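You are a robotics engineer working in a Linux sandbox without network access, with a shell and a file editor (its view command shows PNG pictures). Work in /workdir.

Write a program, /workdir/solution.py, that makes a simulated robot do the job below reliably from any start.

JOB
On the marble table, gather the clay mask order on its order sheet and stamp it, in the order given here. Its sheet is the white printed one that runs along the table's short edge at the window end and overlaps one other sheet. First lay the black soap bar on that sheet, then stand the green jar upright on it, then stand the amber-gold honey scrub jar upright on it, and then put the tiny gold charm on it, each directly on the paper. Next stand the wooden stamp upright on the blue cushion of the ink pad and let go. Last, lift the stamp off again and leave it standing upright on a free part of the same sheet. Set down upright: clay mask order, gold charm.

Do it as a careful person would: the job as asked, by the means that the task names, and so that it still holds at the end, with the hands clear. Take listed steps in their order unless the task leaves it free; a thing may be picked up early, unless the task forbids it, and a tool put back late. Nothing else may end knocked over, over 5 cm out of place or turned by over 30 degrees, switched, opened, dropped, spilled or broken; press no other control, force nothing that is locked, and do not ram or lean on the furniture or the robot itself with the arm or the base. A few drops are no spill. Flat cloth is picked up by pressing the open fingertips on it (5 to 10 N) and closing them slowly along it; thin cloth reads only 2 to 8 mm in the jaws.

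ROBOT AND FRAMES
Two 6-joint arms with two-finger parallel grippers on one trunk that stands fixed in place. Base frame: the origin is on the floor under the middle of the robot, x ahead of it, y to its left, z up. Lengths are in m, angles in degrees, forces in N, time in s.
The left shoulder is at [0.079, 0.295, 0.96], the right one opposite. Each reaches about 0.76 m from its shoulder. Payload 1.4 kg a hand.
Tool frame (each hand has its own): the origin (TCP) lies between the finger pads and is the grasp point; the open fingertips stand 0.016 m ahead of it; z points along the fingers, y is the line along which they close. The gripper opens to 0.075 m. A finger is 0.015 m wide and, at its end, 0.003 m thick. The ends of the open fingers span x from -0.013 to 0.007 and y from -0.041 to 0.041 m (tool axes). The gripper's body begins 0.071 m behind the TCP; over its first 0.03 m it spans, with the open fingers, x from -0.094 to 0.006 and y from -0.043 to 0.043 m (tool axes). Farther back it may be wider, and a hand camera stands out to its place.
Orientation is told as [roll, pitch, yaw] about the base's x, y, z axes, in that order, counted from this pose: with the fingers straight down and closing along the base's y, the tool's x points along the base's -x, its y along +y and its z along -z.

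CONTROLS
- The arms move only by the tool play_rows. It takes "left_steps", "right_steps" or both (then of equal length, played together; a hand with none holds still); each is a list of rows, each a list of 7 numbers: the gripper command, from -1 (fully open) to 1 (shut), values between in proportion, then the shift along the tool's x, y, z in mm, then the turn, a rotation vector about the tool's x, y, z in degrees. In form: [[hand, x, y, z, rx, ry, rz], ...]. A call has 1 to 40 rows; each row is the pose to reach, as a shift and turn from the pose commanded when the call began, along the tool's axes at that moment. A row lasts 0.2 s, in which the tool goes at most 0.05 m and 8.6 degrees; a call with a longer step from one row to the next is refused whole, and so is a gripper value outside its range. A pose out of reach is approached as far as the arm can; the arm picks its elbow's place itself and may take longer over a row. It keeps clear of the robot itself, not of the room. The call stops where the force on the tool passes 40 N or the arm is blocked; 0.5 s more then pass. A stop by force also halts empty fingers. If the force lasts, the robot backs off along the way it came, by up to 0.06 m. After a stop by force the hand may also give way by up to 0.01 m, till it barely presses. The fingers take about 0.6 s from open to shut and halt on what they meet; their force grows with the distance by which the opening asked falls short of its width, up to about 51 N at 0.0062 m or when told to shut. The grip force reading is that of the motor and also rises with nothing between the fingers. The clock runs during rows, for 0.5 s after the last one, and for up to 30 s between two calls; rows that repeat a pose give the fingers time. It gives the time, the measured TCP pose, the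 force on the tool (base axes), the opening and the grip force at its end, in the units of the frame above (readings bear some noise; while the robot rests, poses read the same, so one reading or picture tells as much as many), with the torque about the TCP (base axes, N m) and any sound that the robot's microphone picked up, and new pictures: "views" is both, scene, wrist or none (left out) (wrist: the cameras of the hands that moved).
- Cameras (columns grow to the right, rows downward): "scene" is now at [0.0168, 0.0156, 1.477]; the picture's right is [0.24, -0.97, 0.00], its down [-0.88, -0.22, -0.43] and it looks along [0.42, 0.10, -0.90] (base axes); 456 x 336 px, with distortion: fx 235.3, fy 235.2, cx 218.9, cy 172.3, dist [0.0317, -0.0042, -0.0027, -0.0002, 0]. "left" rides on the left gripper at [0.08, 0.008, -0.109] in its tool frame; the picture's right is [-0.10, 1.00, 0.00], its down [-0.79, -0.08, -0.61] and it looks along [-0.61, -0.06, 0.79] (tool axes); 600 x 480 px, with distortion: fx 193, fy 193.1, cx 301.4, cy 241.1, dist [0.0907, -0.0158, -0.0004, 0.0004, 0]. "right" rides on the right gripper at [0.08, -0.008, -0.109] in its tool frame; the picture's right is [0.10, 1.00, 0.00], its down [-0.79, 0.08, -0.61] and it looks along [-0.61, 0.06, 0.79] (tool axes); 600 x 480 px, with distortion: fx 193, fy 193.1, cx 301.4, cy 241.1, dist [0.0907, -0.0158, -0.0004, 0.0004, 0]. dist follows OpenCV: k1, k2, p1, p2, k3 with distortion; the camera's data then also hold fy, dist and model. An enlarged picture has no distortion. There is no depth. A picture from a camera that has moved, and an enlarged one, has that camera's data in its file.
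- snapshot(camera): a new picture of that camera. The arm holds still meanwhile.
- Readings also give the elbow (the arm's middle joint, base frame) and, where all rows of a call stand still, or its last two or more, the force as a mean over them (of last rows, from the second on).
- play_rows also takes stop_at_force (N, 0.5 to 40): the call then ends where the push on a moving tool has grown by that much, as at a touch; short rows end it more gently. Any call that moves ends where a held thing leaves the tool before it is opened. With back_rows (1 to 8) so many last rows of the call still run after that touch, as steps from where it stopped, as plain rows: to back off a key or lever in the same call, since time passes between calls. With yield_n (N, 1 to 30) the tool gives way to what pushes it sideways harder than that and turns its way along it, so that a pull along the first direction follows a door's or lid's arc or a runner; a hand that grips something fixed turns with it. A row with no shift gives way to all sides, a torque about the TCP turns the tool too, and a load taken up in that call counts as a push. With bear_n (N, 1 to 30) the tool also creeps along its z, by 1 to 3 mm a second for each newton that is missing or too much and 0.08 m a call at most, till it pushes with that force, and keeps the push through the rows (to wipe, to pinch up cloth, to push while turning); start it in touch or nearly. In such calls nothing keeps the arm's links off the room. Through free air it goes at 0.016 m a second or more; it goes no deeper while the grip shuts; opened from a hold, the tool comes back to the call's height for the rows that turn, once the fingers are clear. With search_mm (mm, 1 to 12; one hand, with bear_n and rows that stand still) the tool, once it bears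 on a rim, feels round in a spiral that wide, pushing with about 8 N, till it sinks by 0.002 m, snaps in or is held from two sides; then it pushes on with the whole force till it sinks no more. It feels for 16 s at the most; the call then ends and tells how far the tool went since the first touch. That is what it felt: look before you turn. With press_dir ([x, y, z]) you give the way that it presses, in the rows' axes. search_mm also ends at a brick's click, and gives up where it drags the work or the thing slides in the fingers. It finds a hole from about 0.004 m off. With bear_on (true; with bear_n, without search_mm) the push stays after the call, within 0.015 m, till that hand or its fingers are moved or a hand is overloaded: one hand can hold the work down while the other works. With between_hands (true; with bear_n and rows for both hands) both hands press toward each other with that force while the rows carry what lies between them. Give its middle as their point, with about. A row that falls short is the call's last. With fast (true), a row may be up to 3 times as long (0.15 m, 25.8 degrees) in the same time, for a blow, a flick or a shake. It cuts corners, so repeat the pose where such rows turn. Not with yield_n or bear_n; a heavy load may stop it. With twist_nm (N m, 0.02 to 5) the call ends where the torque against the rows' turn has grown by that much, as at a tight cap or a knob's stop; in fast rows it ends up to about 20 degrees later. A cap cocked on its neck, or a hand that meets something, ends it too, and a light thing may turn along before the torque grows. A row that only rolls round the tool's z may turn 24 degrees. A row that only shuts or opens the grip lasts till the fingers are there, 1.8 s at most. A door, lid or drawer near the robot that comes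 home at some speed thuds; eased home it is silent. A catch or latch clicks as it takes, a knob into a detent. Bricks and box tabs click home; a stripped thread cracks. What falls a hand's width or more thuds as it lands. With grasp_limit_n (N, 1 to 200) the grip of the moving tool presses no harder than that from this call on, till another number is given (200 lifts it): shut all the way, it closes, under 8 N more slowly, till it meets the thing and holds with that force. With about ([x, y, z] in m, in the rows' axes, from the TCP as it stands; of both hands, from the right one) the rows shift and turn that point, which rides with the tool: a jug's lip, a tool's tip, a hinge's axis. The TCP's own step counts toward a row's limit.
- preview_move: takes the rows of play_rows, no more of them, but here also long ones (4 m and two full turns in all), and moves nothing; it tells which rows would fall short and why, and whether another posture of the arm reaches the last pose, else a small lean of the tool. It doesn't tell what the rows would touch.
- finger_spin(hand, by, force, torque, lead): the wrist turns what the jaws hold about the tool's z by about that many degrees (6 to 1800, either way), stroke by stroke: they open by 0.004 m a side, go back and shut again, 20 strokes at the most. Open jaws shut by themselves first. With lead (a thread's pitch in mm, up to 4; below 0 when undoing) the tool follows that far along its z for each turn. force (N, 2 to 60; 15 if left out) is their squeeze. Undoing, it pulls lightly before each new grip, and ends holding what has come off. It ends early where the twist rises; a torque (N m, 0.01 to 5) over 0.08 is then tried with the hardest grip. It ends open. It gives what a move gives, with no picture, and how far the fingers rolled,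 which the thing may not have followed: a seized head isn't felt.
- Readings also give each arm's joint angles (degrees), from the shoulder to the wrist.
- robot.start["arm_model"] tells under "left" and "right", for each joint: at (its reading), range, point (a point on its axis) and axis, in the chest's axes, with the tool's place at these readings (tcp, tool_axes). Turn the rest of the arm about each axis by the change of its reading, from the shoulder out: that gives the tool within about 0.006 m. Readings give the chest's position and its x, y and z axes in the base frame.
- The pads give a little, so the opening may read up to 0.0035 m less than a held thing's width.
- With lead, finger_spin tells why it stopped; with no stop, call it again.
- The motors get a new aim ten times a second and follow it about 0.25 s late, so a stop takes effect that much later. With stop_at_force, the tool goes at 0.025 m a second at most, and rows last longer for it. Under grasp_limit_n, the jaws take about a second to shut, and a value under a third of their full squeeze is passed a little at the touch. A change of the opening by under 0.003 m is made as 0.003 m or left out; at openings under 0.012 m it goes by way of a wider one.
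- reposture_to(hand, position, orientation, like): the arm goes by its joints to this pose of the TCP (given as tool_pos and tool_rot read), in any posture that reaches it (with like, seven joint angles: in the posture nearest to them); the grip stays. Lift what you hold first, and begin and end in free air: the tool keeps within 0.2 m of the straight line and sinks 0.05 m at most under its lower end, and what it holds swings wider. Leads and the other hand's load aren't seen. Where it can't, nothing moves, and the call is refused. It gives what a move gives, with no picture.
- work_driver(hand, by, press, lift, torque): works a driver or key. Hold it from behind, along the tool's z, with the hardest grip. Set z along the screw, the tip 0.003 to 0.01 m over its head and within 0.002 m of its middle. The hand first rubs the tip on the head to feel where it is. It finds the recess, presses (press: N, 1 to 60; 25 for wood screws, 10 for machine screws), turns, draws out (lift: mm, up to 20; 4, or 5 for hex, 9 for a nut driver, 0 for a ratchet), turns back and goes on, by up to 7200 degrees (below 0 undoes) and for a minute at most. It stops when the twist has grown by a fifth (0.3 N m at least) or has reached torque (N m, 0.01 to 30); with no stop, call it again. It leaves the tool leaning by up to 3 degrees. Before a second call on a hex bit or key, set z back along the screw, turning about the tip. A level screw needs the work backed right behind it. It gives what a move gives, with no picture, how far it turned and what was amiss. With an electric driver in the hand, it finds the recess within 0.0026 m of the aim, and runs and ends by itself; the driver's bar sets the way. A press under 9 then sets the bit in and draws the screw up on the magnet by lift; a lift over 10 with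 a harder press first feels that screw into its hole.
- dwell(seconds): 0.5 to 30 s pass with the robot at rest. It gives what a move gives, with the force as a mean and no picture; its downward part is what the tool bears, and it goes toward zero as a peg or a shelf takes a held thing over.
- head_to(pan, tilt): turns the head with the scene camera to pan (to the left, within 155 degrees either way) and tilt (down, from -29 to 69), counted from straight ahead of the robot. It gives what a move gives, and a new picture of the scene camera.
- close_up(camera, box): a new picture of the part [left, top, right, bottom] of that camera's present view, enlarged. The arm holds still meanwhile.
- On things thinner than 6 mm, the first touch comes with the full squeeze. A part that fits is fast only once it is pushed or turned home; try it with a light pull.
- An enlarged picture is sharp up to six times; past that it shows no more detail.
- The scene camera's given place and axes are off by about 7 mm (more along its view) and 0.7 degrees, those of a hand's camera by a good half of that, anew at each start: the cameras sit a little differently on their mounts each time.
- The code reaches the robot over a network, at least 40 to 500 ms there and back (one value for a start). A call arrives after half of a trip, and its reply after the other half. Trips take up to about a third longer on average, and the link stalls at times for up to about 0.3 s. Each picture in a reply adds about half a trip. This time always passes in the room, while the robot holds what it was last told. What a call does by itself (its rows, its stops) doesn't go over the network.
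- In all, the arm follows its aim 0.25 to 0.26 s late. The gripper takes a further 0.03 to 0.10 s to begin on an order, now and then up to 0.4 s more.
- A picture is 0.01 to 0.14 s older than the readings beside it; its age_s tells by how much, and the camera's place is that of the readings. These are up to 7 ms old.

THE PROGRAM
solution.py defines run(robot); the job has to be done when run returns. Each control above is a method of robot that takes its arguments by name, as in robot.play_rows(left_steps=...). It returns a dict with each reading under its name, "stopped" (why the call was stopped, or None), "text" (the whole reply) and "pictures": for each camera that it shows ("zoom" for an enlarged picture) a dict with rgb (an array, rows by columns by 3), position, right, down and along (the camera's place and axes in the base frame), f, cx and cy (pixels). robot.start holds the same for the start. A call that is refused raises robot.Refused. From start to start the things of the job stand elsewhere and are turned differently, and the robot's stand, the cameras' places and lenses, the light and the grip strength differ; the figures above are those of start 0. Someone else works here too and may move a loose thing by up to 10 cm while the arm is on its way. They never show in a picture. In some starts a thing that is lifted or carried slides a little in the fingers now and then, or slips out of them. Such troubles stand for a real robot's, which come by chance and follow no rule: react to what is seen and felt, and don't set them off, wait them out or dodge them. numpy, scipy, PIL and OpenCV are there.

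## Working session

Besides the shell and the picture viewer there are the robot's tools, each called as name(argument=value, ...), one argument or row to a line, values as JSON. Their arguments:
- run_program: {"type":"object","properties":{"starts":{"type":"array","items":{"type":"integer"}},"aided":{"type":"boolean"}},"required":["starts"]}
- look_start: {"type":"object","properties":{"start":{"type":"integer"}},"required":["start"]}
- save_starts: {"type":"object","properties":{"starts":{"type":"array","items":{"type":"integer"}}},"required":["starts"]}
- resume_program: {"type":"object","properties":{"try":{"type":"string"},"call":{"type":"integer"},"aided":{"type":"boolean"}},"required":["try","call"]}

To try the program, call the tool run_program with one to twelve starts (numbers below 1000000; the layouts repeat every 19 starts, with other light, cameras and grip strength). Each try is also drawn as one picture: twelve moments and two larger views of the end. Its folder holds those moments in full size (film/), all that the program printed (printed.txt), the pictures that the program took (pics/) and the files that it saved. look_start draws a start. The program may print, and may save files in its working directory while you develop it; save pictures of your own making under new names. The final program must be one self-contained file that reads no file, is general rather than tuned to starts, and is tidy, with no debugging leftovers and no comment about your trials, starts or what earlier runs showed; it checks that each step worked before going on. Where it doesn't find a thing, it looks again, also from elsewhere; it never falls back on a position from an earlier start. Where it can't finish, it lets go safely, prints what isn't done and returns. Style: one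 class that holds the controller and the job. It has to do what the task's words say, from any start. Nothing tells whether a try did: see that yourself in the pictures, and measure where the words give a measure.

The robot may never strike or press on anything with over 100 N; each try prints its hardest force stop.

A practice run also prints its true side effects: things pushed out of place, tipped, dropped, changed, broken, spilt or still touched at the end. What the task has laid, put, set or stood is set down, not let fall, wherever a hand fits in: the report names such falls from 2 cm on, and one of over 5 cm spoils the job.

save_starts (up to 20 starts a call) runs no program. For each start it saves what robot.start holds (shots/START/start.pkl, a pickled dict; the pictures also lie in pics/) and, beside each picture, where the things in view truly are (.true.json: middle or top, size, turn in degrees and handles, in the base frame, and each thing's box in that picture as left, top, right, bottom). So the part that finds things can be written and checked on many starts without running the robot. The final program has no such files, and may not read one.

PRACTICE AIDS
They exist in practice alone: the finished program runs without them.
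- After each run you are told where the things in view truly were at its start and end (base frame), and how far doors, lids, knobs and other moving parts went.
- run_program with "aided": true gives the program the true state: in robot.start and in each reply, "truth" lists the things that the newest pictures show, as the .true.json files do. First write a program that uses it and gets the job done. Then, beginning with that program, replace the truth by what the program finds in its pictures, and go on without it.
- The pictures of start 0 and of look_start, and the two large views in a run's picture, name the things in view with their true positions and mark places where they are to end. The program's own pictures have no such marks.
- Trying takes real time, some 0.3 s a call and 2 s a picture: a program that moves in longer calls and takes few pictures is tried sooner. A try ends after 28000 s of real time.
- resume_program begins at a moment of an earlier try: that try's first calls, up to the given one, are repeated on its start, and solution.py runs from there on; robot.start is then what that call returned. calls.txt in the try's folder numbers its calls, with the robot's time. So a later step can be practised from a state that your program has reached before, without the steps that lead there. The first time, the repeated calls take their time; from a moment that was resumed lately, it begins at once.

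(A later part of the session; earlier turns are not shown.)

```bash
cd /workdir; cat src/60_job.py
```

```text
# ---------------------------------------------------------------- the controller and the job

STEPS = (("soap", "order sheet"), ("green jar", "order sheet"), ("amber jar", "order sheet"),
         ("charm", "order sheet"), ("stamp", "ink pad"), ("stamp", "order sheet"))
INKING = STEPS[4]
THINGS = ("ink pad", *JARS, "soap", "stamp", "charm")
PARKING = {"left": ([0.22, 0.5, 1.0], 0.8), "right": ([0.22, -0.5, 1.0], -0.8)}
# Turn aside from the sheet, reach, and the hand's own turn and tilt.
CALIBRATION_POSES = ((0.0, 0.42, 0.0, 0.1), (0.2, 0.5, -0.5, 0.4), (-0.2, 0.48, 0.5, 0.3), (0.0, 0.5, 0.0, 0.2))
CLEAR_OUTLINE = 0.48  # the share of a thing's outline that lies on edges of the picture if it stands as mapped
ATTEMPTS = 6
SETBACKS = (RuntimeError, ValueError)  # what a move or a check raises, and what a fit to a poor picture may


class MaskOrder:
    """Drives the two arms through the steps. After a setback the hands withdraw and the step is tried anew."""

    def __init__(self, robot):
        self.robot, self.reading = robot, robot.start
        self.arms = [self.new_arm(side) for side in SHOULDERS]
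        self.table, self.mat, self.sheets = None, None, []
        self.things, self.last_seen, self.clutter = {}, {}, []
        self.head_fix = Record(pos=np.zeros(3), rot=np.eye(3))
        self.done = []
        self.random = np.random.default_rng(0)

    # ------------------------------------------------------------ moving

    def call(self, control, **arguments):
        try:
            reply = getattr(self.robot, control)(**arguments)
        except self.robot.Refused as refusal:
            raise RuntimeError(f"{control} was refused: {refusal}") from refusal
        self.reading = {**self.reading, **reply}
        return reply

    def new_arm(self, side):
        joints, tool = self.read_joints(side), self.read_tool(side)
        camera = view_of(self.reading["pictures"][side])
        return Record(side=side, command=tool, command_known=False, target=joints, sense=np.zeros(6), bias=np.zeros(6),
                      opening=FULL_OPENING, clear_opening=FULL_OPENING, held=None, taken_at=None,
                      errors=np.zeros(15), doubt=np.diag(ERROR_SPREAD ** 2), seen_at=joints,
                      mount=Record(pos=to_local(tool, camera.pos), rot=tool.rot.T @ camera.rot))

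    def nearer_arm(self, spot):
        return min(self.arms, key=lambda arm: np.linalg.norm(spot - SHOULDERS[arm.side]))

    def read_tool(self, side):
        rot = Rotation.from_euler("xyz", self.reading[f"{side}_tool_rot"], degrees=True).as_matrix()
        return Record(pos=np.array(self.reading[f"{side}_tool_pos"]), rot=rot @ FINGERS_DOWN)

    def read_joints(self, side):
        """The six joints, counted as in LINKS and made to agree with the finer reading of the TCP."""
        angles, sign = np.radians(self.reading[f"{side}_joint angles"]), -1 if side == "left" else 1
        joints = (angles[[0, 1, 3, 4, 5, 6]] - [0, 0, 0, 0, np.pi / 2, 0]) * [sign, 1, 1, 1, sign, sign]
        rates = error_rates(side, joints, np.zeros(15))[3:, :6]
        missing = self.read_tool(side).pos - tool_pose(side, joints).pos
        return joints + rates.T @ np.linalg.solve(rates @ rates.T + 0.002 * np.eye(3), missing)

    def tool(self, arm):
        """Where the tool truly is, as far as is known."""
        return tool_pose(arm.side, self.read_joints(arm.side), arm.errors)

    def commands_for(self, arm, path, play):
        """Poses to command, one a row, for a path of the joints; each aims ahead by what friction holds back.

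        That lead builds up, or changes sides, over so much play of a joint.
        """
        poses = [arm.command]
        for joints in path:
            arm.sense, arm.target = np.clip(arm.sense + (joints - arm.target) / play, -1, 1), joints
            reach = np.linalg.norm((poses[-1].pos - SHOULDERS[arm.side])[:2])
            aim = tool_pose(arm.side, joints + arm.bias + arm.sense * (FRICTION[0] + (reach - 0.5) * FRICTION[1]))
            spin, shift = twist_between(aim, poses[-1]).reshape(2, 3)
            rows = int(max(np.linalg.norm(spin) / 0.145, np.linalg.norm(shift) / 0.048)) + 1
            poses += [Record(pos=aim.pos + share * shift, rot=turn(share * spin) @ aim.rot)
                      for share in np.arange(rows)[::-1] / rows]
        return poses[1:]

    def drive(self, arm, path, play=0.001, **options):
        """Take the joints along a path, with the fingers going to the arm's opening."""
        poses = self.commands_for(arm, path, play)
        for first in range(0, len(poses), 40):
            rows, start = [], arm.command
            for arm.command in poses[first:first + 40]:
                spin, shift = twist_between(start, arm.command).reshape(2, 3) @ start.rot
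                rows.append(np.hstack([1 - 2 * arm.opening / FULL_OPENING, 1000 * shift, np.degrees(spin)]).tolist())
            reply = self.call("play_rows", **{f"{arm.side}_steps": rows}, **options)
            if reply["stopped"] or "short by" in reply["text"]:
                arm.command, arm.target = self.read_tool(arm.side), self.read_joints(arm.side)
                arm.command_known, arm.sense, arm.bias = False, np.zeros(6), np.zeros(6)
                raise RuntimeError(f"the {arm.side} arm didn't get there: {reply['stopped'] or 'out of reach'}")

    def follow(self, arm, waypoints, step=0.024, **options):
        """Go through joint waypoints at so many metres a row, easing in and out."""
        waypoints = np.vstack([arm.target, waypoints])
        fine = np.vstack([np.linspace(a, b, 8, endpoint=False) for a, b in zip(waypoints, waypoints[1:])] + [waypoints[-1]])
        poses = tool_pose(arm.side, fine)
        spins = Rotation.from_matrix(poses.rot[1:] @ poses.rot[:-1].transpose(0, 2, 1)).magnitude()
        rows = np.cumsum(np.append(0, np.maximum(np.linalg.norm(np.diff(poses.pos, axis=0), axis=1) / step, spins / 0.085)))
        count = int(rows[-1]) + 3
        paces = np.minimum(np.minimum(np.arange(count) + 1, count - np.arange(count)) / 2.5, 1.0)
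        marks = np.cumsum(paces) / paces.sum() * rows[-1]
        self.drive(arm, np.transpose([np.interp(marks, rows, column) for column in fine.T]), **options)

    def line_to(self, arm, pos, rot, step=0.012, **options):
        """Go straight to a pose."""
        start = tool_pose(arm.side, arm.target, arm.errors)
        shares = np.linspace(0, 1, 7)[1:, None]
        self.follow(arm, joints_for(arm.side, start.pos + shares * (pos - start.pos),
                                    turn(shares * turn_between(start.rot, rot)) @ start.rot, arm.errors), step, **options)

    def home_in(self, arm, pos, rot, **options):
        """Go to a nearby pose in free air, making up for what the arm lagged at the last one."""
        joints = self.read_joints(arm.side)
        arm.bias, arm.target = np.clip(arm.bias + arm.target - joints, -0.03, 0.03), joints
        self.line_to(arm, pos, rot, 0.008, **options)

    def descend(self, arm, pos, rot, heights):
        """Sink toward a pose by stages, leaving out those that the arm has already sunk to."""
        for height in heights:
            if self.tool(arm).pos[2] > pos[2] + height + 0.0015:
                self.home_in(arm, pos + height * UP, rot, play=0.012)

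    def press(self, arm, pos, rot, depth):
        """Aim below a pose, and a little back, so that the soft arm presses down without skidding forward."""
        self.line_to(arm, pos - depth * (UP + 0.9 * rot[:, 2] * [1, 1, 0]), rot, 0.004)

    def touch_down(self, arm, pos, rot):
        """Sink to a pose and on, till what lies below holds the hand back."""
        self.descend(arm, pos, rot, [0.016, 0.008])
        self.line_to(arm, pos, rot, 0.004)
        for depth in (0.007, 0.012, 0.018):
            self.press(arm, pos, rot, depth)
            self.note("touch", arm, pos, depth)
            if self.tool(arm).pos[2] > pos[2] - depth + 0.004:
                break

    def travel(self, arm, pos, rot, balls):
        """Rise no higher than it takes to pass everything even with a sagging arm, and cross to above a pose."""
        start, obstacles = tool_pose(arm.side, arm.target, arm.errors), self.obstacles(self.things)
        ends = [(start.pos, start.rot), (pos, rot)]
        for level in np.arange(0.025, 0.2, 0.008):
            raised = [p + max(level - height_of(placed(balls, p, r)), 0) * UP for p, r in ends]
            path = np.linspace(*[joints_for(arm.side, p, r, arm.errors) for p, (_, r) in zip(raised, ends)], 30)
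            swept = tool_pose(arm.side, path, arm.errors)
            swept = placed(balls, swept.pos - 0.008 * UP, swept.rot)
            if min(clearance(swept, obstacles).min(), height_of(swept).min()) > 0.012:
                break
        if raised[0][2] > start.pos[2] + 0.001:
            self.line_to(arm, raised[0], start.rot)
            if self.tool(arm).pos[2] < raised[0][2] - 0.006:
                self.home_in(arm, raised[0], start.rot)
        self.follow(arm, path[-1:], 0.016 if arm.held else 0.024)

    def set_opening(self, arm, opening, **options):
        arm.opening = opening
        self.drive(arm, [arm.target] * 3, **options)
        return self.reading[f"{arm.side}_opening"]

    def park(self, arm):
        """Go out of the head's view. Rows count from the commanded pose, so one in doubt is set outright here."""
        pos, heading = PARKING[arm.side]
        joints = joints_for(arm.side, np.array(pos), leaning(heading, 0.0))
        if np.abs(joints - arm.target).max() > 0.02:
            self.follow(arm, [joints])
        if not arm.command_known:
            orientation = Rotation.from_matrix(arm.command.rot @ FINGERS_DOWN).as_euler("xyz", degrees=True)
            self.call("reposture_to", hand=arm.side, position=arm.command.pos.tolist(), orientation=orientation.tolist(),
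                      like=list(self.reading[f"{arm.side}_joint angles"]))
            arm.command_known = True

    # ------------------------------------------------------------ seeing

    def flat_things(self):
        return [self.table] + self.sheets + ([self.mat] if self.mat else [])

    def picture(self, camera, box=None):
        if box is None:
            return view_of(self.call("snapshot", camera=camera)["pictures"][camera])
        return view_of(self.call("close_up", camera=camera, box=box)["pictures"]["zoom"])

    def hand_picture(self, arm):
        view = self.picture(arm.side)
        view.joints = self.read_joints(arm.side)
        return view

    def close_ups(self, camera, view, spots, radius):
        """Enlarged pictures that reach so far to the sides of some spots."""
        size, views = np.array(view.blind.shape[::-1]), []
        for spot in spots:
            half = np.minimum(radius * view.focal[0] / np.linalg.norm(spot - view.pos) / size[0], 0.5) * size
            middle = np.clip(project(view, spot), half, size - half)
            views.append(self.picture(camera, np.round(np.append(middle - half, middle + half)).astype(int).tolist()))
        return views

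    def head_top_view(self, whole):
        """The near end of the table as the head sees it, enlarged and stitched."""
        views = [whole] + self.close_ups("scene", whole, to_world(self.table, grid([0.3], [0.0], [0.0])), 0.55)
        views += self.close_ups("scene", whole, to_world(self.table, grid([0.13], [-0.28, 0.0, 0.28], [0.0])), 0.24)
        top = top_view([carried(self.head_fix, view) for view in views], 0.00125)
        read_colours(top)
        return top

    def find_workplace(self):
        """Find the table and the sheets, and correct the head camera's tilt and height by their known sizes."""
        for pan, tilt in ((0, 52), (20, 48), (-20, 48), (0, 40), (50, 50), (-50, 50)):
            whole = view_of(self.call("head_to", pan=pan, tilt=tilt)["pictures"]["scene"])
            rough = top_view([whole], 0.003)
            read_colours(rough)
            self.table = find_table(rough)
            top = self.head_top_view(whole)
            self.table = find_table(top)
            self.sheets = find_sheets(top, self.table)
            if not self.sheets:
                continue
            nominal = Record(pos=top.pos, rot=top.rot)
            freedoms = [freedom(top, np.array([0.012, 0.012, 0, 0, 0, 0.012]))]
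            freedoms += [freedom(thing, SLIDING) for thing in self.flat_things()]
            fit = fit_edges(top, self.flat_things(), freedoms, (24, 16, 12, 8, 6, 4, 3, 3))
            if min(fit.support.values()) > 0.35:
                self.head_fix = motion_between(nominal, top)
                self.mat = find_mat(top, self.table)
                return top
        raise RuntimeError("the table with the order sheet is not to be seen")

    def map_things(self, top):
        """Find the things and whatever else is in the way."""
        self.last_seen.update(self.things)
        self.things = {}
        for name in THINGS:
            thing = find_thing(name, top, self.table, list(self.things.values()), self.last_seen.get(name))
            if thing is not None:
                self.things[name] = thing
        things = list(self.things.values())
        fit = fit_edges(top, self.flat_things() + things, [freedom(thing, SLIDING) for thing in self.sheets + things])
        for thing in things:
            thing.support = fit.support[thing.name]
        if fit.support["order sheet"] < 0.35:
            self.sheets = find_sheets(top, self.table) or self.sheets
            fit_edges(top, self.flat_things() + things, [freedom(sheet, SLIDING) for sheet in self.sheets])
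        self.clutter = find_clutter(top, self.table, [TRUNK] + things + self.flat_things()[3:])
        self.note("map", None, fit, None)

    def look(self, arm, view=None):
        """Learn where a hand truly is by matching the map to its camera's picture."""
        view = view or self.hand_picture(arm)
        drift = np.diag(ERROR_DRIFT ** 2) * min(np.abs(view.joints - arm.seen_at).sum() + 0.1, 1.5)
        arm.seen_at, tool = view.joints, tool_pose(arm.side, view.joints, arm.errors)
        view.pos, view.rot = to_world(tool, arm.mount.pos), tool.rot @ arm.mount.rot
        mask_hand(view, tool, self.reading[f"{arm.side}_opening"])
        if arm.held:
            view.blind |= silhouette(view, [carried(tool, arm.held)], 8)
        rates = error_rates(arm.side, view.joints, arm.errors)
        fit = self.match(view, tool, rates, arm.doubt + drift)
        if fit.share < 0.72:
            wider = self.match(view, tool, rates, arm.doubt + np.diag((4 * ERROR_DRIFT) ** 2))
            fit = wider if wider.share > fit.share + 0.03 else fit
        if fit.matched:
            arm.errors, arm.doubt = arm.errors + fit.correction, fit.doubt
        return fit

    def match(self, view, tool, rates, doubt):
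        """Fit a hand camera to the map, and tell what that says about the arm's errors and their covariance."""
        root = np.linalg.cholesky(rates @ doubt @ rates.T)
< truncated lines 268-273 >
...ction, fit.doubt = gain @ free.amount, doubt - gain @ (np.eye(6) - fit.covariance[:6, :6]) @ gain.T
        fit.view, fit.things, fit.matched = camera, {thing.name: thing for thing in things}, fit.share > 0.55
        fit.twist = root @ free.amount
        return fit

    def check_view(self, arm, name, lenient):
        """Look whether everything, and one thing above all, is still where the map has it; refine that one."""
        fit = self.look(arm)
        self.note("look", arm, fit, name)
        for other in [name] + ([] if lenient else list(self.things)):
            points = 4 if other == name and name in self.things else 40
            if fit.points[other] >= points and fit.support[other] < (0.55 if other == name and not lenient else 0.3):
                raise RuntimeError(f"the {other} is not where it was")
        if not fit.matched and not lenient:
            raise RuntimeError(f"the {arm.side} hand's view doesn't agree with the map")
        if name in self.things:
            self.things[name] = fit.things[name]

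    def calibrate(self, arm):
        """Look at the sheet from several places, to learn the camera's mount and the arm's errors."""
        ahead = self.sheets[0].pos - SHOULDERS[arm.side]
        bearing, views, shift, matches = np.arctan2(ahead[1], ahead[0]), [], None, 0
        for attempt in range(9):
            aside, reach, heading, tilt = CALIBRATION_POSES[attempt % len(CALIBRATION_POSES)]
            pos = SHOULDERS[arm.side] + turn_about(2, bearing + aside) @ [reach, 0, 0.01 * attempt - 0.03]
            self.follow(arm, [joints_for(arm.side, pos, leaning(bearing + heading, tilt))])
            views.append(self.hand_picture(arm))
            if shift is None and len(views) >= 3:
                shift = fingertip_shift(views, arm.mount)
                if shift is not None:
                    arm.mount.pos = arm.mount.pos - shift
            while views and shift is not None:
                matches += self.look(arm, views.pop(0)).matched
            if matches >= 3:
                self.note("text", None, f"mount {shift * 1000} after {attempt + 1}", None)
                return self.park(arm)
        raise RuntimeError(f"the {arm.side} hand's camera doesn't recognise the table")

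    def inspect(self, spot):
        """A top view round a spot by the nearer hand's camera, and that camera's own view; or None."""
        arm = self.nearer_arm(spot)
        ahead = (spot - SHOULDERS[arm.side])[:2]
        pos = on_table(SHOULDERS[arm.side][:2] + unit(ahead) * np.clip(np.linalg.norm(ahead), 0.25, 0.48), 0.17)
        for other in self.arms:
            if other is not arm:
                self.park(other)
        self.follow(arm, [joints_for(arm.side, pos, leaning(np.arctan2(ahead[1], ahead[0]), 0.15), arm.errors)])
        fit = self.look(arm)
        top = top_view([fit.view], 0.00125)
        cells = pixel_on_table(top, np.dstack(np.meshgrid(*[np.arange(n) for n in top.blind.shape[::-1]])))
        top.blind |= np.linalg.norm((cells - top.pos)[..., :2], axis=-1) > 0.35
        covered = silhouette(top, self.flat_things()[1:] + list(self.things.values()), 4)
        bare = (table_margin(self.table, cells) > 0) & (covered == 0)
        if not fit.matched or (bare & (top.blind == 0)).sum() < 2000:
            return None
        read_colours(top, bare)
        return top, fit.view

    def search(self, name):
        """Look for a thing with the hand cameras: where it was or seems to be, then all over the table's end."""
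        best = self.things.pop(name, None)
        clues = [thing.pos for thing in (self.last_seen.get(name), best) if thing]
        sweep = to_world(self.table, grid([0.1, 0.28], [-0.4, -0.2, 0.0, 0.2, 0.4], [0.0]))
        for top, view in filter(None, map(self.inspect, clues + list(sweep))):
            others = list(self.things.values())
            thing = find_thing(name, top, self.table, others, self.last_seen.get(name))
            self.note("search", None, top, thing)
            if thing:
                thing.support = fit_edges(view, others + [thing], [freedom(thing, SLIDING)]).support[name]
                if thing.support > CLEAR_OUTLINE:
                    best = thing
                    break
        if best:
            self.things[name] = best
        for arm in self.arms:
            self.park(arm)

    def survey(self):
        """Map the table anew from the head, and check with the hands on what is missing, unclear or seems moved."""
        expected = dict(self.things)
        self.map_things(self.head_top_view(self.picture("scene")))
        for name in ("ink pad", *GRIPS):
            found, before = self.things.get(name), expected.get(name)
            if not found or found.support < CLEAR_OUTLINE or (before and np.linalg.norm(found.pos - before.pos) > 0.02):
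                self.search(name)

    # ------------------------------------------------------------ the job

    def obstacles(self, things):
        return [TRUNK] + self.clutter + list(things.values())

    def surface(self, name):
        """A surface to set things on, and the flat things that cover parts of it."""
        return (self.sheets[0], self.flat_things()[2:]) if name == "order sheet" else (self.things[name], [])

    def plan(self, steps, choice):
        """The way to do the first of some steps that leaves most room for the others."""
        things, names, choices = dict(self.things), [], []
        for name, onto in steps:
            found = []
            if name in things and (onto in self.things or onto == "order sheet"):
                thing = things.pop(name)
                for arm in self.arms:
                    grips = grips_on(thing, arm, self.obstacles(things), choice, self.random)
                    if len(grips.cost):
                        found.append(transfers(thing, arm, grips, *self.surface(onto), self.obstacles(things), self.random))
            if any(len(ways.cost) for ways in found):
                ways = Record(**{key: np.concatenate([vars(ways)[key] for ways in found]) for key in vars(found[0])})
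                names.append(name)
                choices.append(subset(ways, ways.cost < ways.cost.min() + 15))
                if onto == "ink pad":
                    things[name] = set_down_as(name, subset(ways, ways.cost.argmin()))
            elif not names:
                return None
        return best_first_way(names, choices)

    def approach(self, arm, name, way, lenient):
        """Bring the open fingers round a thing, looking on the way whether it is still where it was."""
        grip, thing = GRIPS[name], self.things[name]
        offset, rot = way.grip_pos - thing.pos, way.grip_rot
        arm.opening, arm.clear_opening, hand = grip.opening, grip.opening, hand_balls(grip.opening)
        lowest = height_of(placed(hand, way.grip_pos, rot))
        self.travel(arm, way.grip_pos + (TRAVEL_HEIGHT - lowest) * UP, rot, hand)
        self.check_view(arm, name, lenient)
        top = max(to_world(thing, part.corners)[:, 2].max() for part in thing.solids) - TABLE_Z
        above = (top + 0.015 - height_of(placed(hand[hand[:, 3] == 0], way.grip_pos, rot))) * UP
        for slack in (1.0, 1.0, 1.0, 1.2, 1.2, 1.4, 1.4, 1.6):
            arm.opening = grip.opening
            self.home_in(arm, self.things[name].pos + offset + above, rot, play=0.012)
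            self.check_view(arm, name, lenient)
            self.descend(arm, self.things[name].pos + offset, rot, [0.016, 0.008, 0.002, 0.002])
            self.check_view(arm, name, True)
            if name == "charm":  # moving the fingers lets the arm settle by a few millimetres
                self.set_opening(arm, 0.02)
            self.note("at", arm, self.things[name].pos + offset, name)
            if np.linalg.norm((self.tool(arm).pos - self.things[name].pos - offset) / grip.tolerance) < slack:
                return
        raise RuntimeError(f"the fingers don't get round the {name}")

    def grasp(self, arm, name, way):
        grip = GRIPS[name]
        width = self.set_opening(arm, 0.0, grasp_limit_n=grip.force)
        self.note("grip", arm, way.grip_pos, name)
        if not 0.7 * grip.width < width + 0.002 < grip.width + 0.014:
            raise RuntimeError(f"the fingers shut to {1000 * width:.0f} mm on the {name}")
        arm.taken_at, self.last_seen[name] = self.tool(arm), self.things.pop(name)
        arm.held = Record(**vars(self.last_seen[name]))
        arm.held.pos, arm.held.rot = to_local(arm.taken_at, arm.held.pos), way.rot.T @ turn_about(2, way.yaw)

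    def carry(self, arm, pos, rot):
        """Bring the held thing to above a pose of the tool."""
        load = placed(balls_of(arm.held), arm.held.pos, arm.held.rot)
        self.travel(arm, pos, rot, np.vstack([hand_balls(GRIPS[arm.held.name].width), load]))

    def set_down(self, arm, pos, rot):
        """Lower the held thing till it all but touches. Only the soap is pressed, as paper creeps and springs back."""
        if arm.held.name == "soap":
            self.touch_down(arm, pos, rot)
        else:
            self.descend(arm, pos, rot, [0.016, 0.008, 0.004, 0.0018, 0.0018])
        self.note("down", arm, pos, arm.held.name)
        thing = carried(self.tool(arm), arm.held)
        thing.pos[2], thing.rot = (pos + rot @ arm.held.pos)[2], turn_about(2, yaw_of(thing.rot))
        self.things[thing.name], arm.held = thing, None

    def settle(self, arm, level):
        """Press a thing that has been set down, in a slack grip and ever harder, till it lies flat or the sheet creeps."""
        aim = tool_pose(arm.side, arm.target, arm.errors)
        self.set_opening(arm, 0.0, grasp_limit_n=1)
        for depth in (0.006, 0.014, 0.022, 0.03):
            self.press(arm, aim.pos, aim.rot, depth)
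            self.call("dwell", seconds=10.0)
            self.note("settle", arm, level * UP, "")
            if self.tool(arm).pos[2] < level + 0.0015 or self.look(arm).support["order sheet"] < 0.6:
                break
        self.set_opening(arm, self.reading[f"{arm.side}_opening"] + 0.005)

    def let_go(self, arm):
        """Stop pressing, open the fingers by stages, and lift their tips off the paper before the last."""
        arm.held, arm.target, width = None, self.read_joints(arm.side), self.reading[f"{arm.side}_opening"]
        for opening in (width + 0.003, width + 0.008):
            self.set_opening(arm, np.clip(opening, 0.013, FULL_OPENING))
        tool = self.tool(arm)
        self.line_to(arm, tool.pos + 0.004 * UP, tool.rot)
        self.set_opening(arm, arm.clear_opening)
        self.note("open", arm, self.tool(arm).pos, "")

    def put(self, arm, onto, way, lenient):
        """Carry the held thing to its place, look whether that is still free, and set it down."""
        place = to_local(self.surface(onto)[0], way.place)
        self.carry(arm, way.pos, way.rot)
        if lenient:
            self.look(arm)
        else:
            self.check_view(arm, onto, lenient)
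        pos = to_world(self.surface(onto)[0], place) - way.rot @ arm.held.pos
        self.set_down(arm, pos, way.rot)
        return pos

    def put_back(self, arm, in_place):
        """Set the held thing down where it was taken, or else right below the hand."""
        pos, rot = arm.taken_at.pos, arm.taken_at.rot
        if in_place:
            tool = self.tool(arm)
            pos, rot = np.append(tool.pos[:2], pos[2]), tool.rot
        else:
            self.carry(arm, pos, rot)
            self.look(arm)
        self.set_down(arm, pos, rot)

    def withdraw(self, arm, in_place):
        """Put back what the hand still holds, let go, rise straight up out of the things, and park."""
        if arm.held and self.call("dwell", seconds=1.0)[f"{arm.side}_opening"] > GRIPS[arm.held.name].width / 3:
            self.put_back(arm, in_place)
        if arm.opening < arm.clear_opening:
            self.let_go(arm)
        tool = self.tool(arm)
        rise = TRAVEL_HEIGHT - height_of(placed(hand_balls(arm.opening), tool.pos, tool.rot))
        if rise > 0.005:
            self.line_to(arm, tool.pos + rise * UP, tool.rot)
        self.park(arm)

    def clear_hands(self):
        for attempt in range(4):
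            try:
                for arm in self.arms:
                    self.withdraw(arm, in_place=attempt > 1)
                return
            except SETBACKS as setback:
                print(f"Setback: {setback}.")
        raise RuntimeError("the hands don't get clear")

    def stands_on(self, name, onto):
        if name not in self.things or (onto != "order sheet" and onto not in self.things):
            return False
        thing = self.things[name]
        return room_on(*self.surface(onto), to_world(thing, balls_of(thing)[:, :3])) > -0.004

    def review(self, latest):
        """Strike out the steps whose things aren't where they belong; the latest must also show its upright outline."""
        self.done = [step for step in self.done if step == INKING or self.stands_on(*step)]
        if latest in self.done and not (self.stands_on(*latest) and self.things[latest[0]].support > CLEAR_OUTLINE):
            self.done.remove(latest)

    def steps_left(self):
        return [step for step in STEPS if step not in self.done]

    def do_step(self, name, onto, lenient):
        way = self.plan(self.steps_left(), USUAL_GRIPS) or self.plan([(name, onto)], AWKWARD_GRIPS)
        if way is None:
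            raise RuntimeError(f"there is no way to bring the {name} to the {onto}")
        arm = next(arm for arm in self.arms if arm.side == way.side)
        self.note("plan", arm, way, name)
        self.approach(arm, name, way, lenient)
        self.grasp(arm, name, way)
        pos = self.put(arm, onto, way, lenient)
        self.done.append((name, onto))
        if name == "soap":
            self.settle(arm, pos[2])

    def note(self, *what):
        pass

    def work(self):
        """Take the steps in order. One counts as done once it is seen to be, and while it stays so."""
        self.clear_hands()
        self.map_things(self.find_workplace())
        for arm in self.arms:
            self.calibrate(arm)
        self.survey()
        tried = []
        while self.steps_left() and tried.count(self.steps_left()[0]) < ATTEMPTS:
            step = self.steps_left()[0]
            try:
                self.do_step(*step, lenient=tried.count(step) > 1)
            except SETBACKS as setback:
                print(f"Setback: {setback}.")
                self.note("text", None, setback, None)
            tried.append(step)
            self.clear_hands()
            self.survey()
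            self.review(step)

    def run(self):
        try:
            self.work()
        except SETBACKS as failure:
            print(f"Giving up: {failure}.")
        for name, onto in self.steps_left():
            print(f"Not done: the {name} onto the {onto}.")


def run(robot):
    MaskOrder(robot).run()
```

```bash
cd /workdir; cat src/10_head.py src/20_shapes.py; sed -n 262,278p src/60_job.py
```

```text
"""Gather the clay mask order on its order sheet, ink the stamp and stand it on the sheet.

The head camera maps the table. Each hand camera is matched against that map to learn where
its hand truly is, because the joint readings are off by degrees. Grips and set-down places
are chosen together, so that the hand and its low-hanging camera stay clear of everything.
"""
from types import SimpleNamespace as Record

import cv2
import numpy as np
from scipy.spatial import ConvexHull
from scipy.spatial.transform import Rotation

TABLE_Z = 0.76
TABLE_SIZE = (2.2, 1.156, 0.025)
UP = np.array([0.0, 0.0, 1.0])
FINGERS_DOWN = np.diag([-1.0, 1.0, -1.0])


# ---------------------------------------------------------------- geometry

def unit(v):
    return v / np.maximum(np.linalg.norm(v, axis=-1, keepdims=True), 1e-12)


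def turn(rotvec):
    return Rotation.from_rotvec(rotvec).as_matrix()


def turn_about(axis, angle):
    """Rotation matrices about the x (0), y (1) or z (2) axis."""
    return turn(np.multiply.outer(angle, np.eye(3)[axis]))


def turn_between(start, end):
    """Rotation vector, in the base frame, that takes one orientation to another."""
    return Rotation.from_matrix(end @ start.T).as_rotvec()


def yaw_of(rot):
    return np.arctan2(rot[1, 0], rot[0, 0])


def wrap(angle, period=2 * np.pi):
    return (angle + period / 2) % period - period / 2


def grid(*axes):
    return np.stack(np.meshgrid(*axes, indexing="ij"), -1).reshape(-1, len(axes))


def on_table(xy, height=0.0):
    xy = np.asarray(xy, float)[..., :2]
    return np.concatenate([xy, np.full(xy.shape[:-1] + (1,), TABLE_Z + height)], -1)


def to_world(body, points):
    return points @ body.rot.T + body.pos


def to_local(body, points):
    return (points - body.pos) @ body.rot


def carried(motion, body):
    """A copy of a body, taken along by a rigid motion."""
    return Record(**{**vars(body), "pos": to_world(motion, body.pos), "rot": motion.rot @ body.rot})


def motion_between(start, end):
    rot = end.rot @ start.rot.T
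    return Record(pos=end.pos - rot @ start.pos, rot=rot)


# ---------------------------------------------------------------- shapes of the things

# Colours as logs of ratios to the marble: (brightness, blue over red, green over red), and their spread.
# The lids have a second shade, for when they mirror something dark.
PAINTS = {
    "marble": ((-0.05, 0.0, 0.0), (0.25, 0.09, 0.06)),
    "paper": ((0.12, 0.24, 0.07), (0.25, 0.09, 0.06)),
    "plain": ((0.0, 0.1, 0.03), (0.3, 0.22, 0.1)),
    "mat": ((-0.5, 0.0, -0.03), (0.2, 0.12, 0.06)),
    "black": ((-1.25, 0.08, 0.0), (0.4, 0.2, 0.1)),
    "band": ((0.05, 0.09, 0.05), (0.3, 0.15, 0.1)),
    "lid": ((-0.7, -0.5, -0.11), (0.4, 0.17, 0.08), (-2.0, -0.45, -0.2), (0.5, 0.3, 0.25)),
    "green": ((-0.3, 0.16, 0.22), (0.35, 0.2, 0.1)),
    "amber": ((-0.6, -0.95, -0.2), (0.35, 0.27, 0.12)),
    "label": ((-0.1, 0.22, 0.07), (0.35, 0.18, 0.08)),
    "gold": ((-0.4, -0.62, -0.14), (0.35, 0.27, 0.1)),
    "wood": ((-0.4, -0.48, -0.19), (0.3, 0.17, 0.08)),
    "blue": ((-0.6, 1.14, 0.49), (0.4, 0.35, 0.2)),
}
# Which way brightness, redness and blueness change on entering a paint from its surroundings.
CONTRASTS = {
    "paper": (0.25, 0.0, 0.97), "mat": (-1.0, 0.0, 0.0), "black": (-1.0, 0.0, 0.0),
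    "gold": (-0.4, 0.2, -0.9), "wood": (-0.4, 0.3, -0.85), "blue": (0.0, -0.3, 0.95),
}


def solid(points, paint=None, step=0.002, is_round=False):
    """A convex solid, with points along its edges and the two face normals at each."""
    hull = ConvexHull(points)
    normals = hull.equations[:, :3]
    edges = []
    for face, (corners, neighbours) in enumerate(zip(hull.simplices, hull.neighbors)):
        for k, other in enumerate(neighbours):
            if other > face and normals[face] @ normals[other] < 0.99999:
                a, b = hull.points[np.delete(corners, k)]
                count = int(np.linalg.norm(b - a) / step) + 1
                edges += [(a + (b - a) * (i + 0.5) / count, unit(b - a), normals[face], normals[other])
                          for i in range(count)]
    at, along, one, two = np.array(edges).transpose(1, 0, 2)
    corners = hull.points[hull.vertices]
    centre = corners.mean(0)
    return Record(corners=corners, planes=np.unique(hull.equations.round(6), axis=0), centre=centre,
                  radius=np.linalg.norm(corners - centre, axis=1).max(), paint=paint, is_round=is_round,
                  at=at, along=along, faces=(one, two))


def block(length, width, bottom, top, paint=None, x=0.0, y=0.0, bevel=0.0, step=0.002):
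    half = np.array([length, width, top - bottom]) / 2
    signs = grid(*[(-1, 1)] * 3)
    corners = np.vstack([signs * (half - bevel * (1 - axis)) for axis in np.eye(3)])
    return solid(corners + [x, y, (top + bottom) / 2], paint, step)


def lathed(profile, paint=None, sides=28, step=0.002):
    """A solid of revolution from (radius, height) pairs."""
    angles = np.arange(sides) * 2 * np.pi / sides
    return solid(np.array([(r * np.cos(a), r * np.sin(a), z) for r, z in profile for a in angles]), paint, step, True)


def jar_shape(height, paint):
    return Record(period=0.0, key="lid", key_height=height, solids=[
        lathed([(0.023, 0.0), (0.0243, 0.002), (0.0243, height - 0.013)], paint),
        lathed([(0.0265, height - 0.014), (0.0265, height - 0.0008)]),
        lathed([(0.026, height - 0.0007), (0.026, height - 0.0003)], "lid")])


def sheet_shape(level):
    return Record(solids=[block(0.21, 0.297, level, level + 0.0002, "paper")])


# period: the turn after which a thing looks the same (0 if round); key: the paint that gives it away.
SHAPES = {
    "table": Record(solids=[block(*TABLE_SIZE[:2], -TABLE_SIZE[2], 0.0, x=TABLE_SIZE[0] / 2, step=0.004)]),
    "order sheet": sheet_shape(0.0001),
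    "other sheet": sheet_shape(0.0007),
    "soap": Record(period=np.pi, key="black", key_height=0.02, solids=[
        block(0.08, 0.055, 0.0, 0.024, "black", bevel=0.002),
        block(0.034, 0.0556, 0.0003, 0.0243, "band", bevel=0.002)]),
    "green jar": jar_shape(0.052, "green"),
    "amber jar": jar_shape(0.056, "amber"),
    "cream jar": jar_shape(0.054, "label"),
    "charm": Record(period=0.0, key="gold", key_height=0.005, solids=[
        lathed([(0.0055, 0.0), (0.0053, 0.0015), (0.0037, 0.005)], "gold", 16, 0.001),
        lathed([(0.0038, 0.004), (0.0032, 0.0102), (0.0018, 0.012)], "gold", 16, 0.001),
        lathed([(0.003, 0.0125), (0.003, 0.019)], "open", 8)]),
    "stamp": Record(period=np.pi, key="wood", key_height=0.03, solids=[
        block(0.062, 0.029, 0.003, 0.021, "wood", bevel=0.0015),
        block(0.058, 0.025, 0.0, 0.003, "open"),
        lathed([(0.0075, 0.019), (0.0066, 0.042)], "wood", 16),
        lathed([(0.0066, 0.039), (0.0115, 0.053), (0.0142, 0.063), (0.012, 0.074), (0.004, 0.077)], "wood", 20)]),
    "ink pad": Record(period=2 * np.pi, key="blue", key_height=0.014, solids=[
        block(0.1, 0.062, 0.01, 0.014, "blue"),
        block(0.11, 0.072, 0.0, 0.007, "black", y=0.072),
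        *[block(0.11, 0.003, 0.0, 0.016, "black", y=y) for y in (-0.0345, 0.0345)],
        *[block(0.003, 0.072, 0.0, 0.016, "black", x=x) for x in (-0.0535, 0.0535)]]),
}


def thing_at(name, xy, yaw=0.0):
    return Record(name=name, solids=SHAPES[name].solids, pos=on_table(xy), rot=turn_about(2, yaw))

            arm.errors, arm.doubt = arm.errors + fit.correction, fit.doubt
        return fit

    def match(self, view, tool, rates, doubt):
        """Fit a hand camera to the map, and tell what that says about the arm's errors and their covariance."""
        root = np.linalg.cholesky(rates @ doubt @ rates.T)
        camera, things = Record(**vars(view)), [Record(**vars(thing)) for thing in self.things.values()]
        scene, free = self.flat_things() + things, freedom(camera, root, tool.pos)
        search_edges(camera, scene, [free], [b for b in (14, 10, 7, 5, 3.5, 2.5) if b < 3 + 250 * np.linalg.norm(root[:3])])
        fit = fit_edges(camera, scene, [free] + [freedom(thing, SLIDING / 6) for thing in things])
        gain = doubt @ rates.T @ np.linalg.inv(root.T)
        fit.correction, fit.doubt = gain @ free.amount, doubt - gain @ (np.eye(6) - fit.covariance[:6, :6]) @ gain.T
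        fit.view, fit.things, fit.matched = camera, {thing.name: thing for thing in things}, fit.share > 0.55
        fit.twist = root @ free.amount
        return fit

    def check_view(self, arm, name, lenient):
```

```bash
cd /workdir; cat src/45_hand.py src/50_plan.py
```

```text
# ---------------------------------------------------------------- the arms and hands

SHOULDERS = {"left": np.array([0.06, 0.3, 0.96]), "right": np.array([0.06, -0.3, 0.96])}
# For heading, shoulder, elbow and the three wrist joints: the axis, and the link that follows.
LINKS = ((2, (0.02, 0.0, 0.0)), (1, (0.0, 0.0, 0.264)), (1, (-0.06, 0.0, 0.245)),
         (1, (0.0, 0.0, 0.074)), (0, (0.0, 0.0, 0.0)), (2, (0.044, 0.0, 0.1663)))
STRAIGHT_ELBOW = np.arctan2(0.06, 0.245)
JOINT_RANGES = np.radians([[-140, -85, 34, -86, -86, -116], [140, 115, 170, 86, 86, 116]])
# How far friction leaves each joint behind its command: at half a metre of reach, and per metre more.
FRICTION = np.radians([[0.09, 0.75, 0.5, 0.33, 0.35, 0.28], [0.0, 1.8, 1.0, 0.0, 0.0, 0.0]])
# What the readings miss: six joint offsets, a shift of the whole arm, a turn and a shift of the hand.
ERROR_SPREAD = np.array([0.015, 0.025, 0.025, 0.07, 0.03, 0.04] + [0.008] * 3 + [0.008] * 3 + [0.003] * 3)
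ERROR_DRIFT = np.array([0.002, 0.003, 0.003, 0.005, 0.004, 0.004] + [0.001] * 3 + [0.002] * 3 + [0.0005] * 3)
FULL_OPENING = 0.075
FINGERTIP = np.array([0.0065, 0.0017, 0.0141])  # the tip of its silhouette in the tool frame, with y counted from the pad
# Sections of a finger: z, x of its back edge, thickness.
FINGER = ((0.016, -0.007, 0.003), (0.006, -0.014, 0.005), (-0.005, -0.023, 0.008), (-0.017, -0.033, 0.014),
          (-0.03, -0.046, 0.021), (-0.046, -0.094, 0.027), (-0.062, -0.094, 0.03))


def leaning(heading, tilt, cant=0.0):
    """The tool's orientation with the fingers tilted forward along a heading, and canted sideways."""
    return turn_about(2, heading) @ turn_about(0, cant) @ turn_about(1, -tilt) @ FINGERS_DOWN


def tool_pose(side, joints, errors=np.zeros(15)):
    pos, rot = SHOULDERS[side] + errors[6:9], np.eye(3)
    for k, (axis, link) in enumerate(LINKS):
        rot = rot @ turn_about(axis, joints[..., k] + errors[k])
        pos = pos + rot @ link
    return Record(pos=pos + rot @ errors[12:], rot=rot @ turn(errors[9:12]))


def joints_for(side, pos, rot, errors=np.zeros(15)):
    """Joint readings that bring the tool to poses, or toward them with the elbow just past its range."""
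    rot = rot @ turn(-errors[9:12])
    wrist = pos - rot @ (errors[12:] + LINKS[5][1]) - SHOULDERS[side] - errors[6:9]
    heading = np.arctan2(wrist[..., 1], wrist[..., 0])
    local = turn_about(2, -heading) @ rot
    pitch = np.arctan2(local[..., 0, 2], local[..., 2, 2]) % (2 * np.pi)
    out = np.hypot(wrist[..., 0], wrist[..., 1]) - LINKS[0][1][0] - LINKS[3][1][2] * np.sin(pitch)
    up = wrist[..., 2] - LINKS[3][1][2] * np.cos(pitch)
    upper, lower = np.linalg.norm([LINKS[1][1], LINKS[2][1]], axis=1)
    bend = np.arccos(np.clip((out ** 2 + up ** 2 - upper ** 2 - lower ** 2) / (2 * upper * lower), -1, 1))
    bend = np.maximum(bend, JOINT_RANGES[0, 2] - 0.02 - STRAIGHT_ELBOW + errors[2])
    shoulder = np.arctan2(out, up) - np.arctan2(lower * np.sin(bend), upper + lower * np.cos(bend))
    elbow = bend + STRAIGHT_ELBOW
    return np.stack([heading, shoulder, elbow, pitch - shoulder - elbow, -np.arcsin(np.clip(local[..., 1, 2], -1, 1)),
                     np.arctan2(local[..., 1, 0], local[..., 1, 1])], -1) - errors[:6]


def joint_margin(joints):
    return np.minimum(joints - JOINT_RANGES[0], JOINT_RANGES[1] - joints).min(-1)


def twist_between(start, end):
    return np.concatenate([turn_between(start.rot, end.rot), end.pos - start.pos])


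def error_rates(side, joints, errors):
    """How the tool turns and shifts with each of the errors; the first six are also the joints' rates."""
    pose = tool_pose(side, joints, errors)
    return np.transpose([twist_between(pose, tool_pose(side, joints, errors + 1e-5 * step)) / 1e-5
                         for step in np.eye(len(errors))])


def finger_points(opening, side):
    return np.array([(x, side * (opening / 2 + y), z) for z, back, thickness in FINGER for y in (0.0, thickness)
                     for x in np.linspace(back, 0.0065, 2 + int(-back / 0.025))])


def hand_balls(opening):
    """The hand as balls in the tool frame: x, y, z and radius."""
    palm = grid(np.linspace(-0.094, 0.006, 5), np.linspace(-0.043, 0.043, 5), [-0.071])
    points = np.vstack([finger_points(opening, -1), finger_points(opening, 1), palm])
    camera = [(0.085, y, -0.117, 0.018) for y in (-0.008, 0.008)] + [(x, 0.0, -0.109, 0.008) for x in (0.02, 0.04, 0.06)]
    motors = [(-0.044, 0.0, -0.105, 0.035), (-0.044, 0.0, -0.165, 0.06), (0.03, 0.0, -0.17, 0.03)]
    return np.vstack([np.column_stack([points, np.zeros(len(points))]), camera, motors])


def mask_hand(view, tool, opening):
    """Mark the pixels of a hand camera's view that show the hand itself."""
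    for side in (-1, 1):
        finger = finger_points(opening, side)
        for part in (finger[finger[:, 2] > -0.02], finger[finger[:, 2] < -0.01]):
            paint_hull(view.blind, project(view, to_world(tool, part)), 1)
    paint_hull(view.blind, project(view, to_world(tool, grid((-0.094, 0.008), (-0.05, 0.05), (-0.06, -0.112)))), 1)
    view.blind = cv2.dilate(view.blind, np.ones((7, 7)))


def fingertip_shift(views, mount):
    """Where the TCP is seen in the tool frame, or None: the open fingers are what stays dark in all views."""
    lightness = np.max([view.rgb.mean(-1) for view in views], axis=0)
    camera, zoom, seen = Record(**{**vars(views[0]), **vars(mount)}), 4, []
    tips = np.array([FINGERTIP * [1, side, 1] + [0, side * FULL_OPENING / 2, 0] for side in (-1, 1)])
    for expected in project(camera, tips):
        window = np.dstack(np.meshgrid(*[np.arange(-30, 30, 1 / zoom)] * 2)) + expected
        patch = sample(lightness, window, cv2.INTER_CUBIC)
        dark, light = np.percentile(patch, [2, 60])
        _, labels, stats, _ = cv2.connectedComponentsWithStats((patch < (dark + light) / 2).astype(np.uint8))
        finger = np.bincount(labels[-1], minlength=2)[1:].argmax() + 1
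        if light < 1.6 * dark or finger >= len(stats) or stats[finger, cv2.CC_STAT_TOP] == 0:
            return None
        row, below = stats[finger, cv2.CC_STAT_TOP], np.array([1, 4, 8, 12])
        sections = labels[np.minimum(row + zoom * below, len(labels) - 1)] == finger
        if (np.abs(sections.sum(1) / zoom / (3.3 + below) - 1) > 0.3).any():  # not the taper of a finger
            return None
        seen.append([window[row, sections[0], 0].mean(), window[row, 0, 1] - 0.3])
    shift = np.zeros(3)
    for _ in range(4):
        misfit = (seen - project(camera, tips + shift)).ravel()
        rates = [(project(camera, tips + shift + 1e-5 * axis) - project(camera, tips + shift)).ravel() / 1e-5
                 for axis in np.eye(3)]
        shift += np.linalg.lstsq(np.transpose(rates), misfit, rcond=None)[0]
    return shift if np.abs(misfit).max() < 2.0 and np.linalg.norm(shift) < 0.04 else None


# ---------------------------------------------------------------- choosing grips and places

# anchor: the point of the tool that comes to that height on the thing's axis; floor: least height of the
# fingertips; width: of the thing between the pads; opening: of the fingers on their way down and up;
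# tolerance: how far off the hand may be, along x, y and z, when it shuts; tilt_cost: weight of a leaning hand.
JAR_GRIP = dict(anchor=(0, 0, 0.002), floor=0.004, width=0.053, opening=0.075, force=25, tolerance=0.006, tilt_cost=1)
GRIPS = {
    "soap": Record(**{**JAR_GRIP, "width": 0.055, "floor": 0.005}, height=0.012),
    "green jar": Record(**JAR_GRIP, height=0.04),
    "amber jar": Record(**JAR_GRIP, height=0.044),
    # The charm is a bell, to be taken by its waist: pinched at its flared rim, it shoots out of the fingers.
    "charm": Record(anchor=(0, 0, 0.009), floor=0.0045, width=0.008, opening=0.032, force=6,
                    tolerance=(0.003, 0.003, 0.002), tilt_cost=12, height=0.0),
    "stamp": Record(**{**JAR_GRIP, "width": 0.028, "opening": 0.055}, height=0.057),
}
# How many grips to weigh, and how far one on the soap may be skewed, canted and shifted toward an end.
USUAL_GRIPS = Record(count=2500, spread=0.5, limits=(0.28, 0.14, 0.018))
AWKWARD_GRIPS = Record(count=25000, spread=0.9, limits=(0.35, 0.21, 0.028))
TRUNK = Record(name="trunk", pos=np.zeros(3), rot=np.eye(3), solids=[block(0.3, 0.8, 0.8, 0.95, step=1.0)])
TRAVEL_HEIGHT = 0.11  # of the empty hand's lowest point above the table
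FAR = 0.04  # clearances beyond this aren't told apart


def balls_of(thing):
    """Points all over a thing, as balls in its frame."""
    points = np.vstack([part.at for part in thing.solids])
    points = points[np.argsort(-np.linalg.norm(points - points.mean(0), axis=1))]
    points = points[np.unique(points // 0.014, axis=0, return_index=True)[1]]
    return np.column_stack([points, np.zeros(len(points))])


def placed(balls, pos, rot):
    """Balls at one or many poses."""
    centres = balls[:, :3] @ np.swapaxes(rot, -1, -2) + pos[..., None, :]
    return np.concatenate([centres, np.broadcast_to(balls[:, 3:], centres.shape[:-1] + (1,))], -1).astype(np.float32)


def outside(thing, part, points, upright_faces_only=False):
    """How far points lie outside a part of a thing, at the least."""
    local = to_local(thing, points)
    if part.is_round:
        low, high = part.corners.min(0), part.corners.max(0)
        gaps = np.stack([np.hypot(local[..., 0], local[..., 1]) - high[0],
                         np.maximum(low[2] - local[..., 2], local[..., 2] - high[2])])
        return np.linalg.norm(np.maximum(gaps, 0), axis=0) + np.minimum(gaps.max(0), 0)
    planes = part.planes[np.abs(part.planes[:, 2]) < 0.01] if upright_faces_only else part.planes
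    return (local @ planes[:, :3].T + planes[:, 3]).max(-1)


def clearance(balls, things):
    """The least gap between each set of balls and the things."""
    gaps = np.full(balls.shape[:-1], FAR)
    for thing in things:
        corners = to_world(thing, np.vstack([part.corners for part in thing.solids]))
        low, high = corners.min(0), corners.max(0)
        near = np.ones(gaps.shape, bool)
        for axis in range(3):
            near &= np.abs(balls[..., axis] - (low + high)[axis] / 2) < (high - low)[axis] / 2 + FAR + balls[..., 3]
        close = balls[near]
        for part in thing.solids:
            gaps[near] = np.minimum(gaps[near], outside(thing, part, close[:, :3]) - close[:, 3])
    return gaps.min(-1)


def height_of(balls):
    """Height of the lowest of each set of balls above the table."""
    return (balls[..., 2] - balls[..., 3]).min(-1) - TABLE_Z


def room_on(surface, covers, points):
    """How far each set of points stays inside a surface and away from the flat things that cover it."""
    room = -outside(surface, surface.solids[0], points, True)
    for cover in covers:
        room = np.minimum(room, outside(cover, cover.solids[0], points, True))
    return room.min(-1)


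def shortfall(value, least, ample):
    """A cost that is nothing from an ample value on, ten near the least, and prohibitive below that."""
    return np.where(value < least, np.inf, 10 * np.clip((ample - value) / (ample - least), 0, 1) ** 2)


def posture_cost(arm, pos, rot):
    """Joints near their ends, an outstretched elbow and a hand turned far aside all cost."""
    joints = joints_for(arm.side, pos, rot, arm.errors)
    raised = joints_for(arm.side, pos + TRAVEL_HEIGHT * UP, rot, arm.errors)
    raised[..., 2] = joints[..., 2]
    margin = np.minimum(joint_margin(joints), joint_margin(raised))
    return (0.4 * shortfall(margin, 0.0, 0.15) + 0.2 * shortfall(joints[..., 2], 0.0, 1.2)
            + 0.6 * (joints[..., 5] + arm.errors[5]) ** 2)


def hand_cost(hand, pos, rot, obstacles):
    """The cost of the hand's nearness to things, and of its camera's nearness to the table."""
    balls = placed(hand, pos, rot)
    return (shortfall(clearance(balls, obstacles), 0.004, 0.022)
            + shortfall(height_of(balls[:, hand[:, 3] > 0]), 0.003, 0.018))


def subset(options, keep):
    return Record(**{key: values[keep] for key, values in vars(options).items()})


def cheapest(ways, count):
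    """The cheapest few possible ways at each spot."""
    order = np.lexsort([ways.cost, ways.spot])
    rank = np.arange(len(order)) - np.searchsorted(ways.spot[order], ways.spot[order])
    return subset(ways, order[(rank < count) & np.isfinite(ways.cost[order])])


def grips_on(thing, arm, obstacles, choice, random):
    """Tool poses that take a thing, with their costs."""
    grip, radial, count = GRIPS[thing.name], thing.pos - SHOULDERS[arm.side], choice.count
    tilt = np.radians(random.uniform(-15, 53, count))
    heading = np.arctan2(radial[1], radial[0]) + np.clip(random.normal(0, 0.8, count), -2, 2)
    skew, cant, along = np.zeros((3, count))
    if thing.name == "soap":
        skew, cant, along = (np.clip(random.normal(0, choice.spread, (count, 3)), -1, 1) * choice.limits).T
        heading += wrap(yaw_of(thing.rot) - heading, np.pi) + skew
    rot = leaning(heading, tilt, cant)
    pos = thing.pos + grip.height * UP + along[:, None] * thing.rot[:, 0] - rot @ grip.anchor
    hand = hand_balls(grip.opening)
    pos[:, 2] += np.maximum(grip.floor - height_of(placed(hand[hand[:, 3] == 0], pos, rot)), 0)
    cost = (posture_cost(arm, pos, rot) + grip.tilt_cost * (tilt - 0.2) ** 2
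            + (skew / 0.14) ** 2 + (cant / 0.08) ** 2 + (along / 0.014) ** 2)
    grips = subset(Record(pos=pos, rot=rot, yaw=yaw_of(thing.rot) + skew, cost=cost), np.isfinite(cost))
    grips.cost += hand_cost(hand, grips.pos, grips.rot, obstacles)
    return subset(grips, np.isfinite(grips.cost))


def transfers(thing, arm, grips, surface, covers, obstacles, random, count=15000):
    """Ways to set a thing, taken by one of some grips, down on a surface; the cheapest few at each spot."""
    corners = surface.solids[0].corners
    spots = grid(*[np.arange(-(n // 0.012), n // 0.012 + 1) * 0.012 for n in corners.max(0)[:2]], [corners[:, 2].max()])
    spots = to_world(surface, spots)
    spots = spots[room_on(surface, covers, spots[:, None]) > 0.018]
    odds = np.exp(-(grips.cost - grips.cost.min()) / 2)
    grip, spot = random.choice(len(odds), count, p=odds / odds.sum()), random.integers(len(spots), size=count)
    spin = random.uniform(-1, 1, count) * random.choice([0.5, 2.0], count)
    swing = turn_about(2, spin)
    ways = Record(spot=spot, place=spots[spot], yaw=grips.yaw[grip] + spin, side=np.full(count, arm.side, object),
                  grip_pos=grips.pos[grip], grip_rot=grips.rot[grip], rot=swing @ grips.rot[grip],
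                  pos=spots[spot] + np.einsum("nij,nj->ni", swing, grips.pos[grip] - thing.pos))
    ways.cost = (grips.cost[grip] + posture_cost(arm, ways.pos, ways.rot) + 0.3 * spin ** 2
                 + 3 * np.linalg.norm(ways.place - thing.pos, axis=1))
    ways = subset(ways, np.isfinite(ways.cost))
    ways.balls = placed(balls_of(thing), ways.place, turn_about(2, ways.yaw))
    ways.cost += shortfall(room_on(surface, covers, ways.balls[..., :3]), 0.003, 0.022)
    ways = cheapest(ways, 20)
    hand = hand_balls(GRIPS[thing.name].opening)
    others = [other for other in obstacles if other is not surface]
    ways.cost += hand_cost(hand, ways.pos, ways.rot, obstacles) + shortfall(clearance(ways.balls, others), 0.004, 0.022)
    ways = cheapest(ways, 4)
    ways.balls = np.concatenate([ways.balls, placed(hand, ways.pos, ways.rot),
                                 placed(hand, ways.grip_pos, ways.grip_rot)], axis=1)
    return ways


def set_down_as(name, way):
    thing = thing_at(name, way.place, way.yaw)
    thing.pos = way.place.copy()
    return thing


def best_first_way(names, choices, width=16):
    """Of the ways for each of some steps, the first one of the sequence that crowds its things least."""
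    plans = [Record(cost=0.0, things={}, first=None)]
    for name, ways in zip(names, choices):
        gaps, grown = {}, []
        for plan in plans:
            others = [thing for thing in plan.things.values() if thing.name != name]
            for thing in others:
                if id(thing) not in gaps:
                    gaps[id(thing)] = clearance(ways.balls, [thing])
            gap = np.min([gaps[id(thing)] for thing in others] + [np.full(len(ways.cost), FAR)], axis=0)
            cost = plan.cost + ways.cost + np.minimum(shortfall(gap, 0.004, 0.022), 40)
            for _ in range(6):
                way = subset(ways, cost.argmin())
                grown.append(Record(cost=cost.min(), first=plan.first or way,
                                    things={**plan.things, name: set_down_as(name, way)}))
                cost[np.linalg.norm(ways.place - way.place, axis=1) < 0.02] += 1000
        plans = sorted(grown, key=lambda plan: plan.cost)[:width]
    return plans[0].first
```

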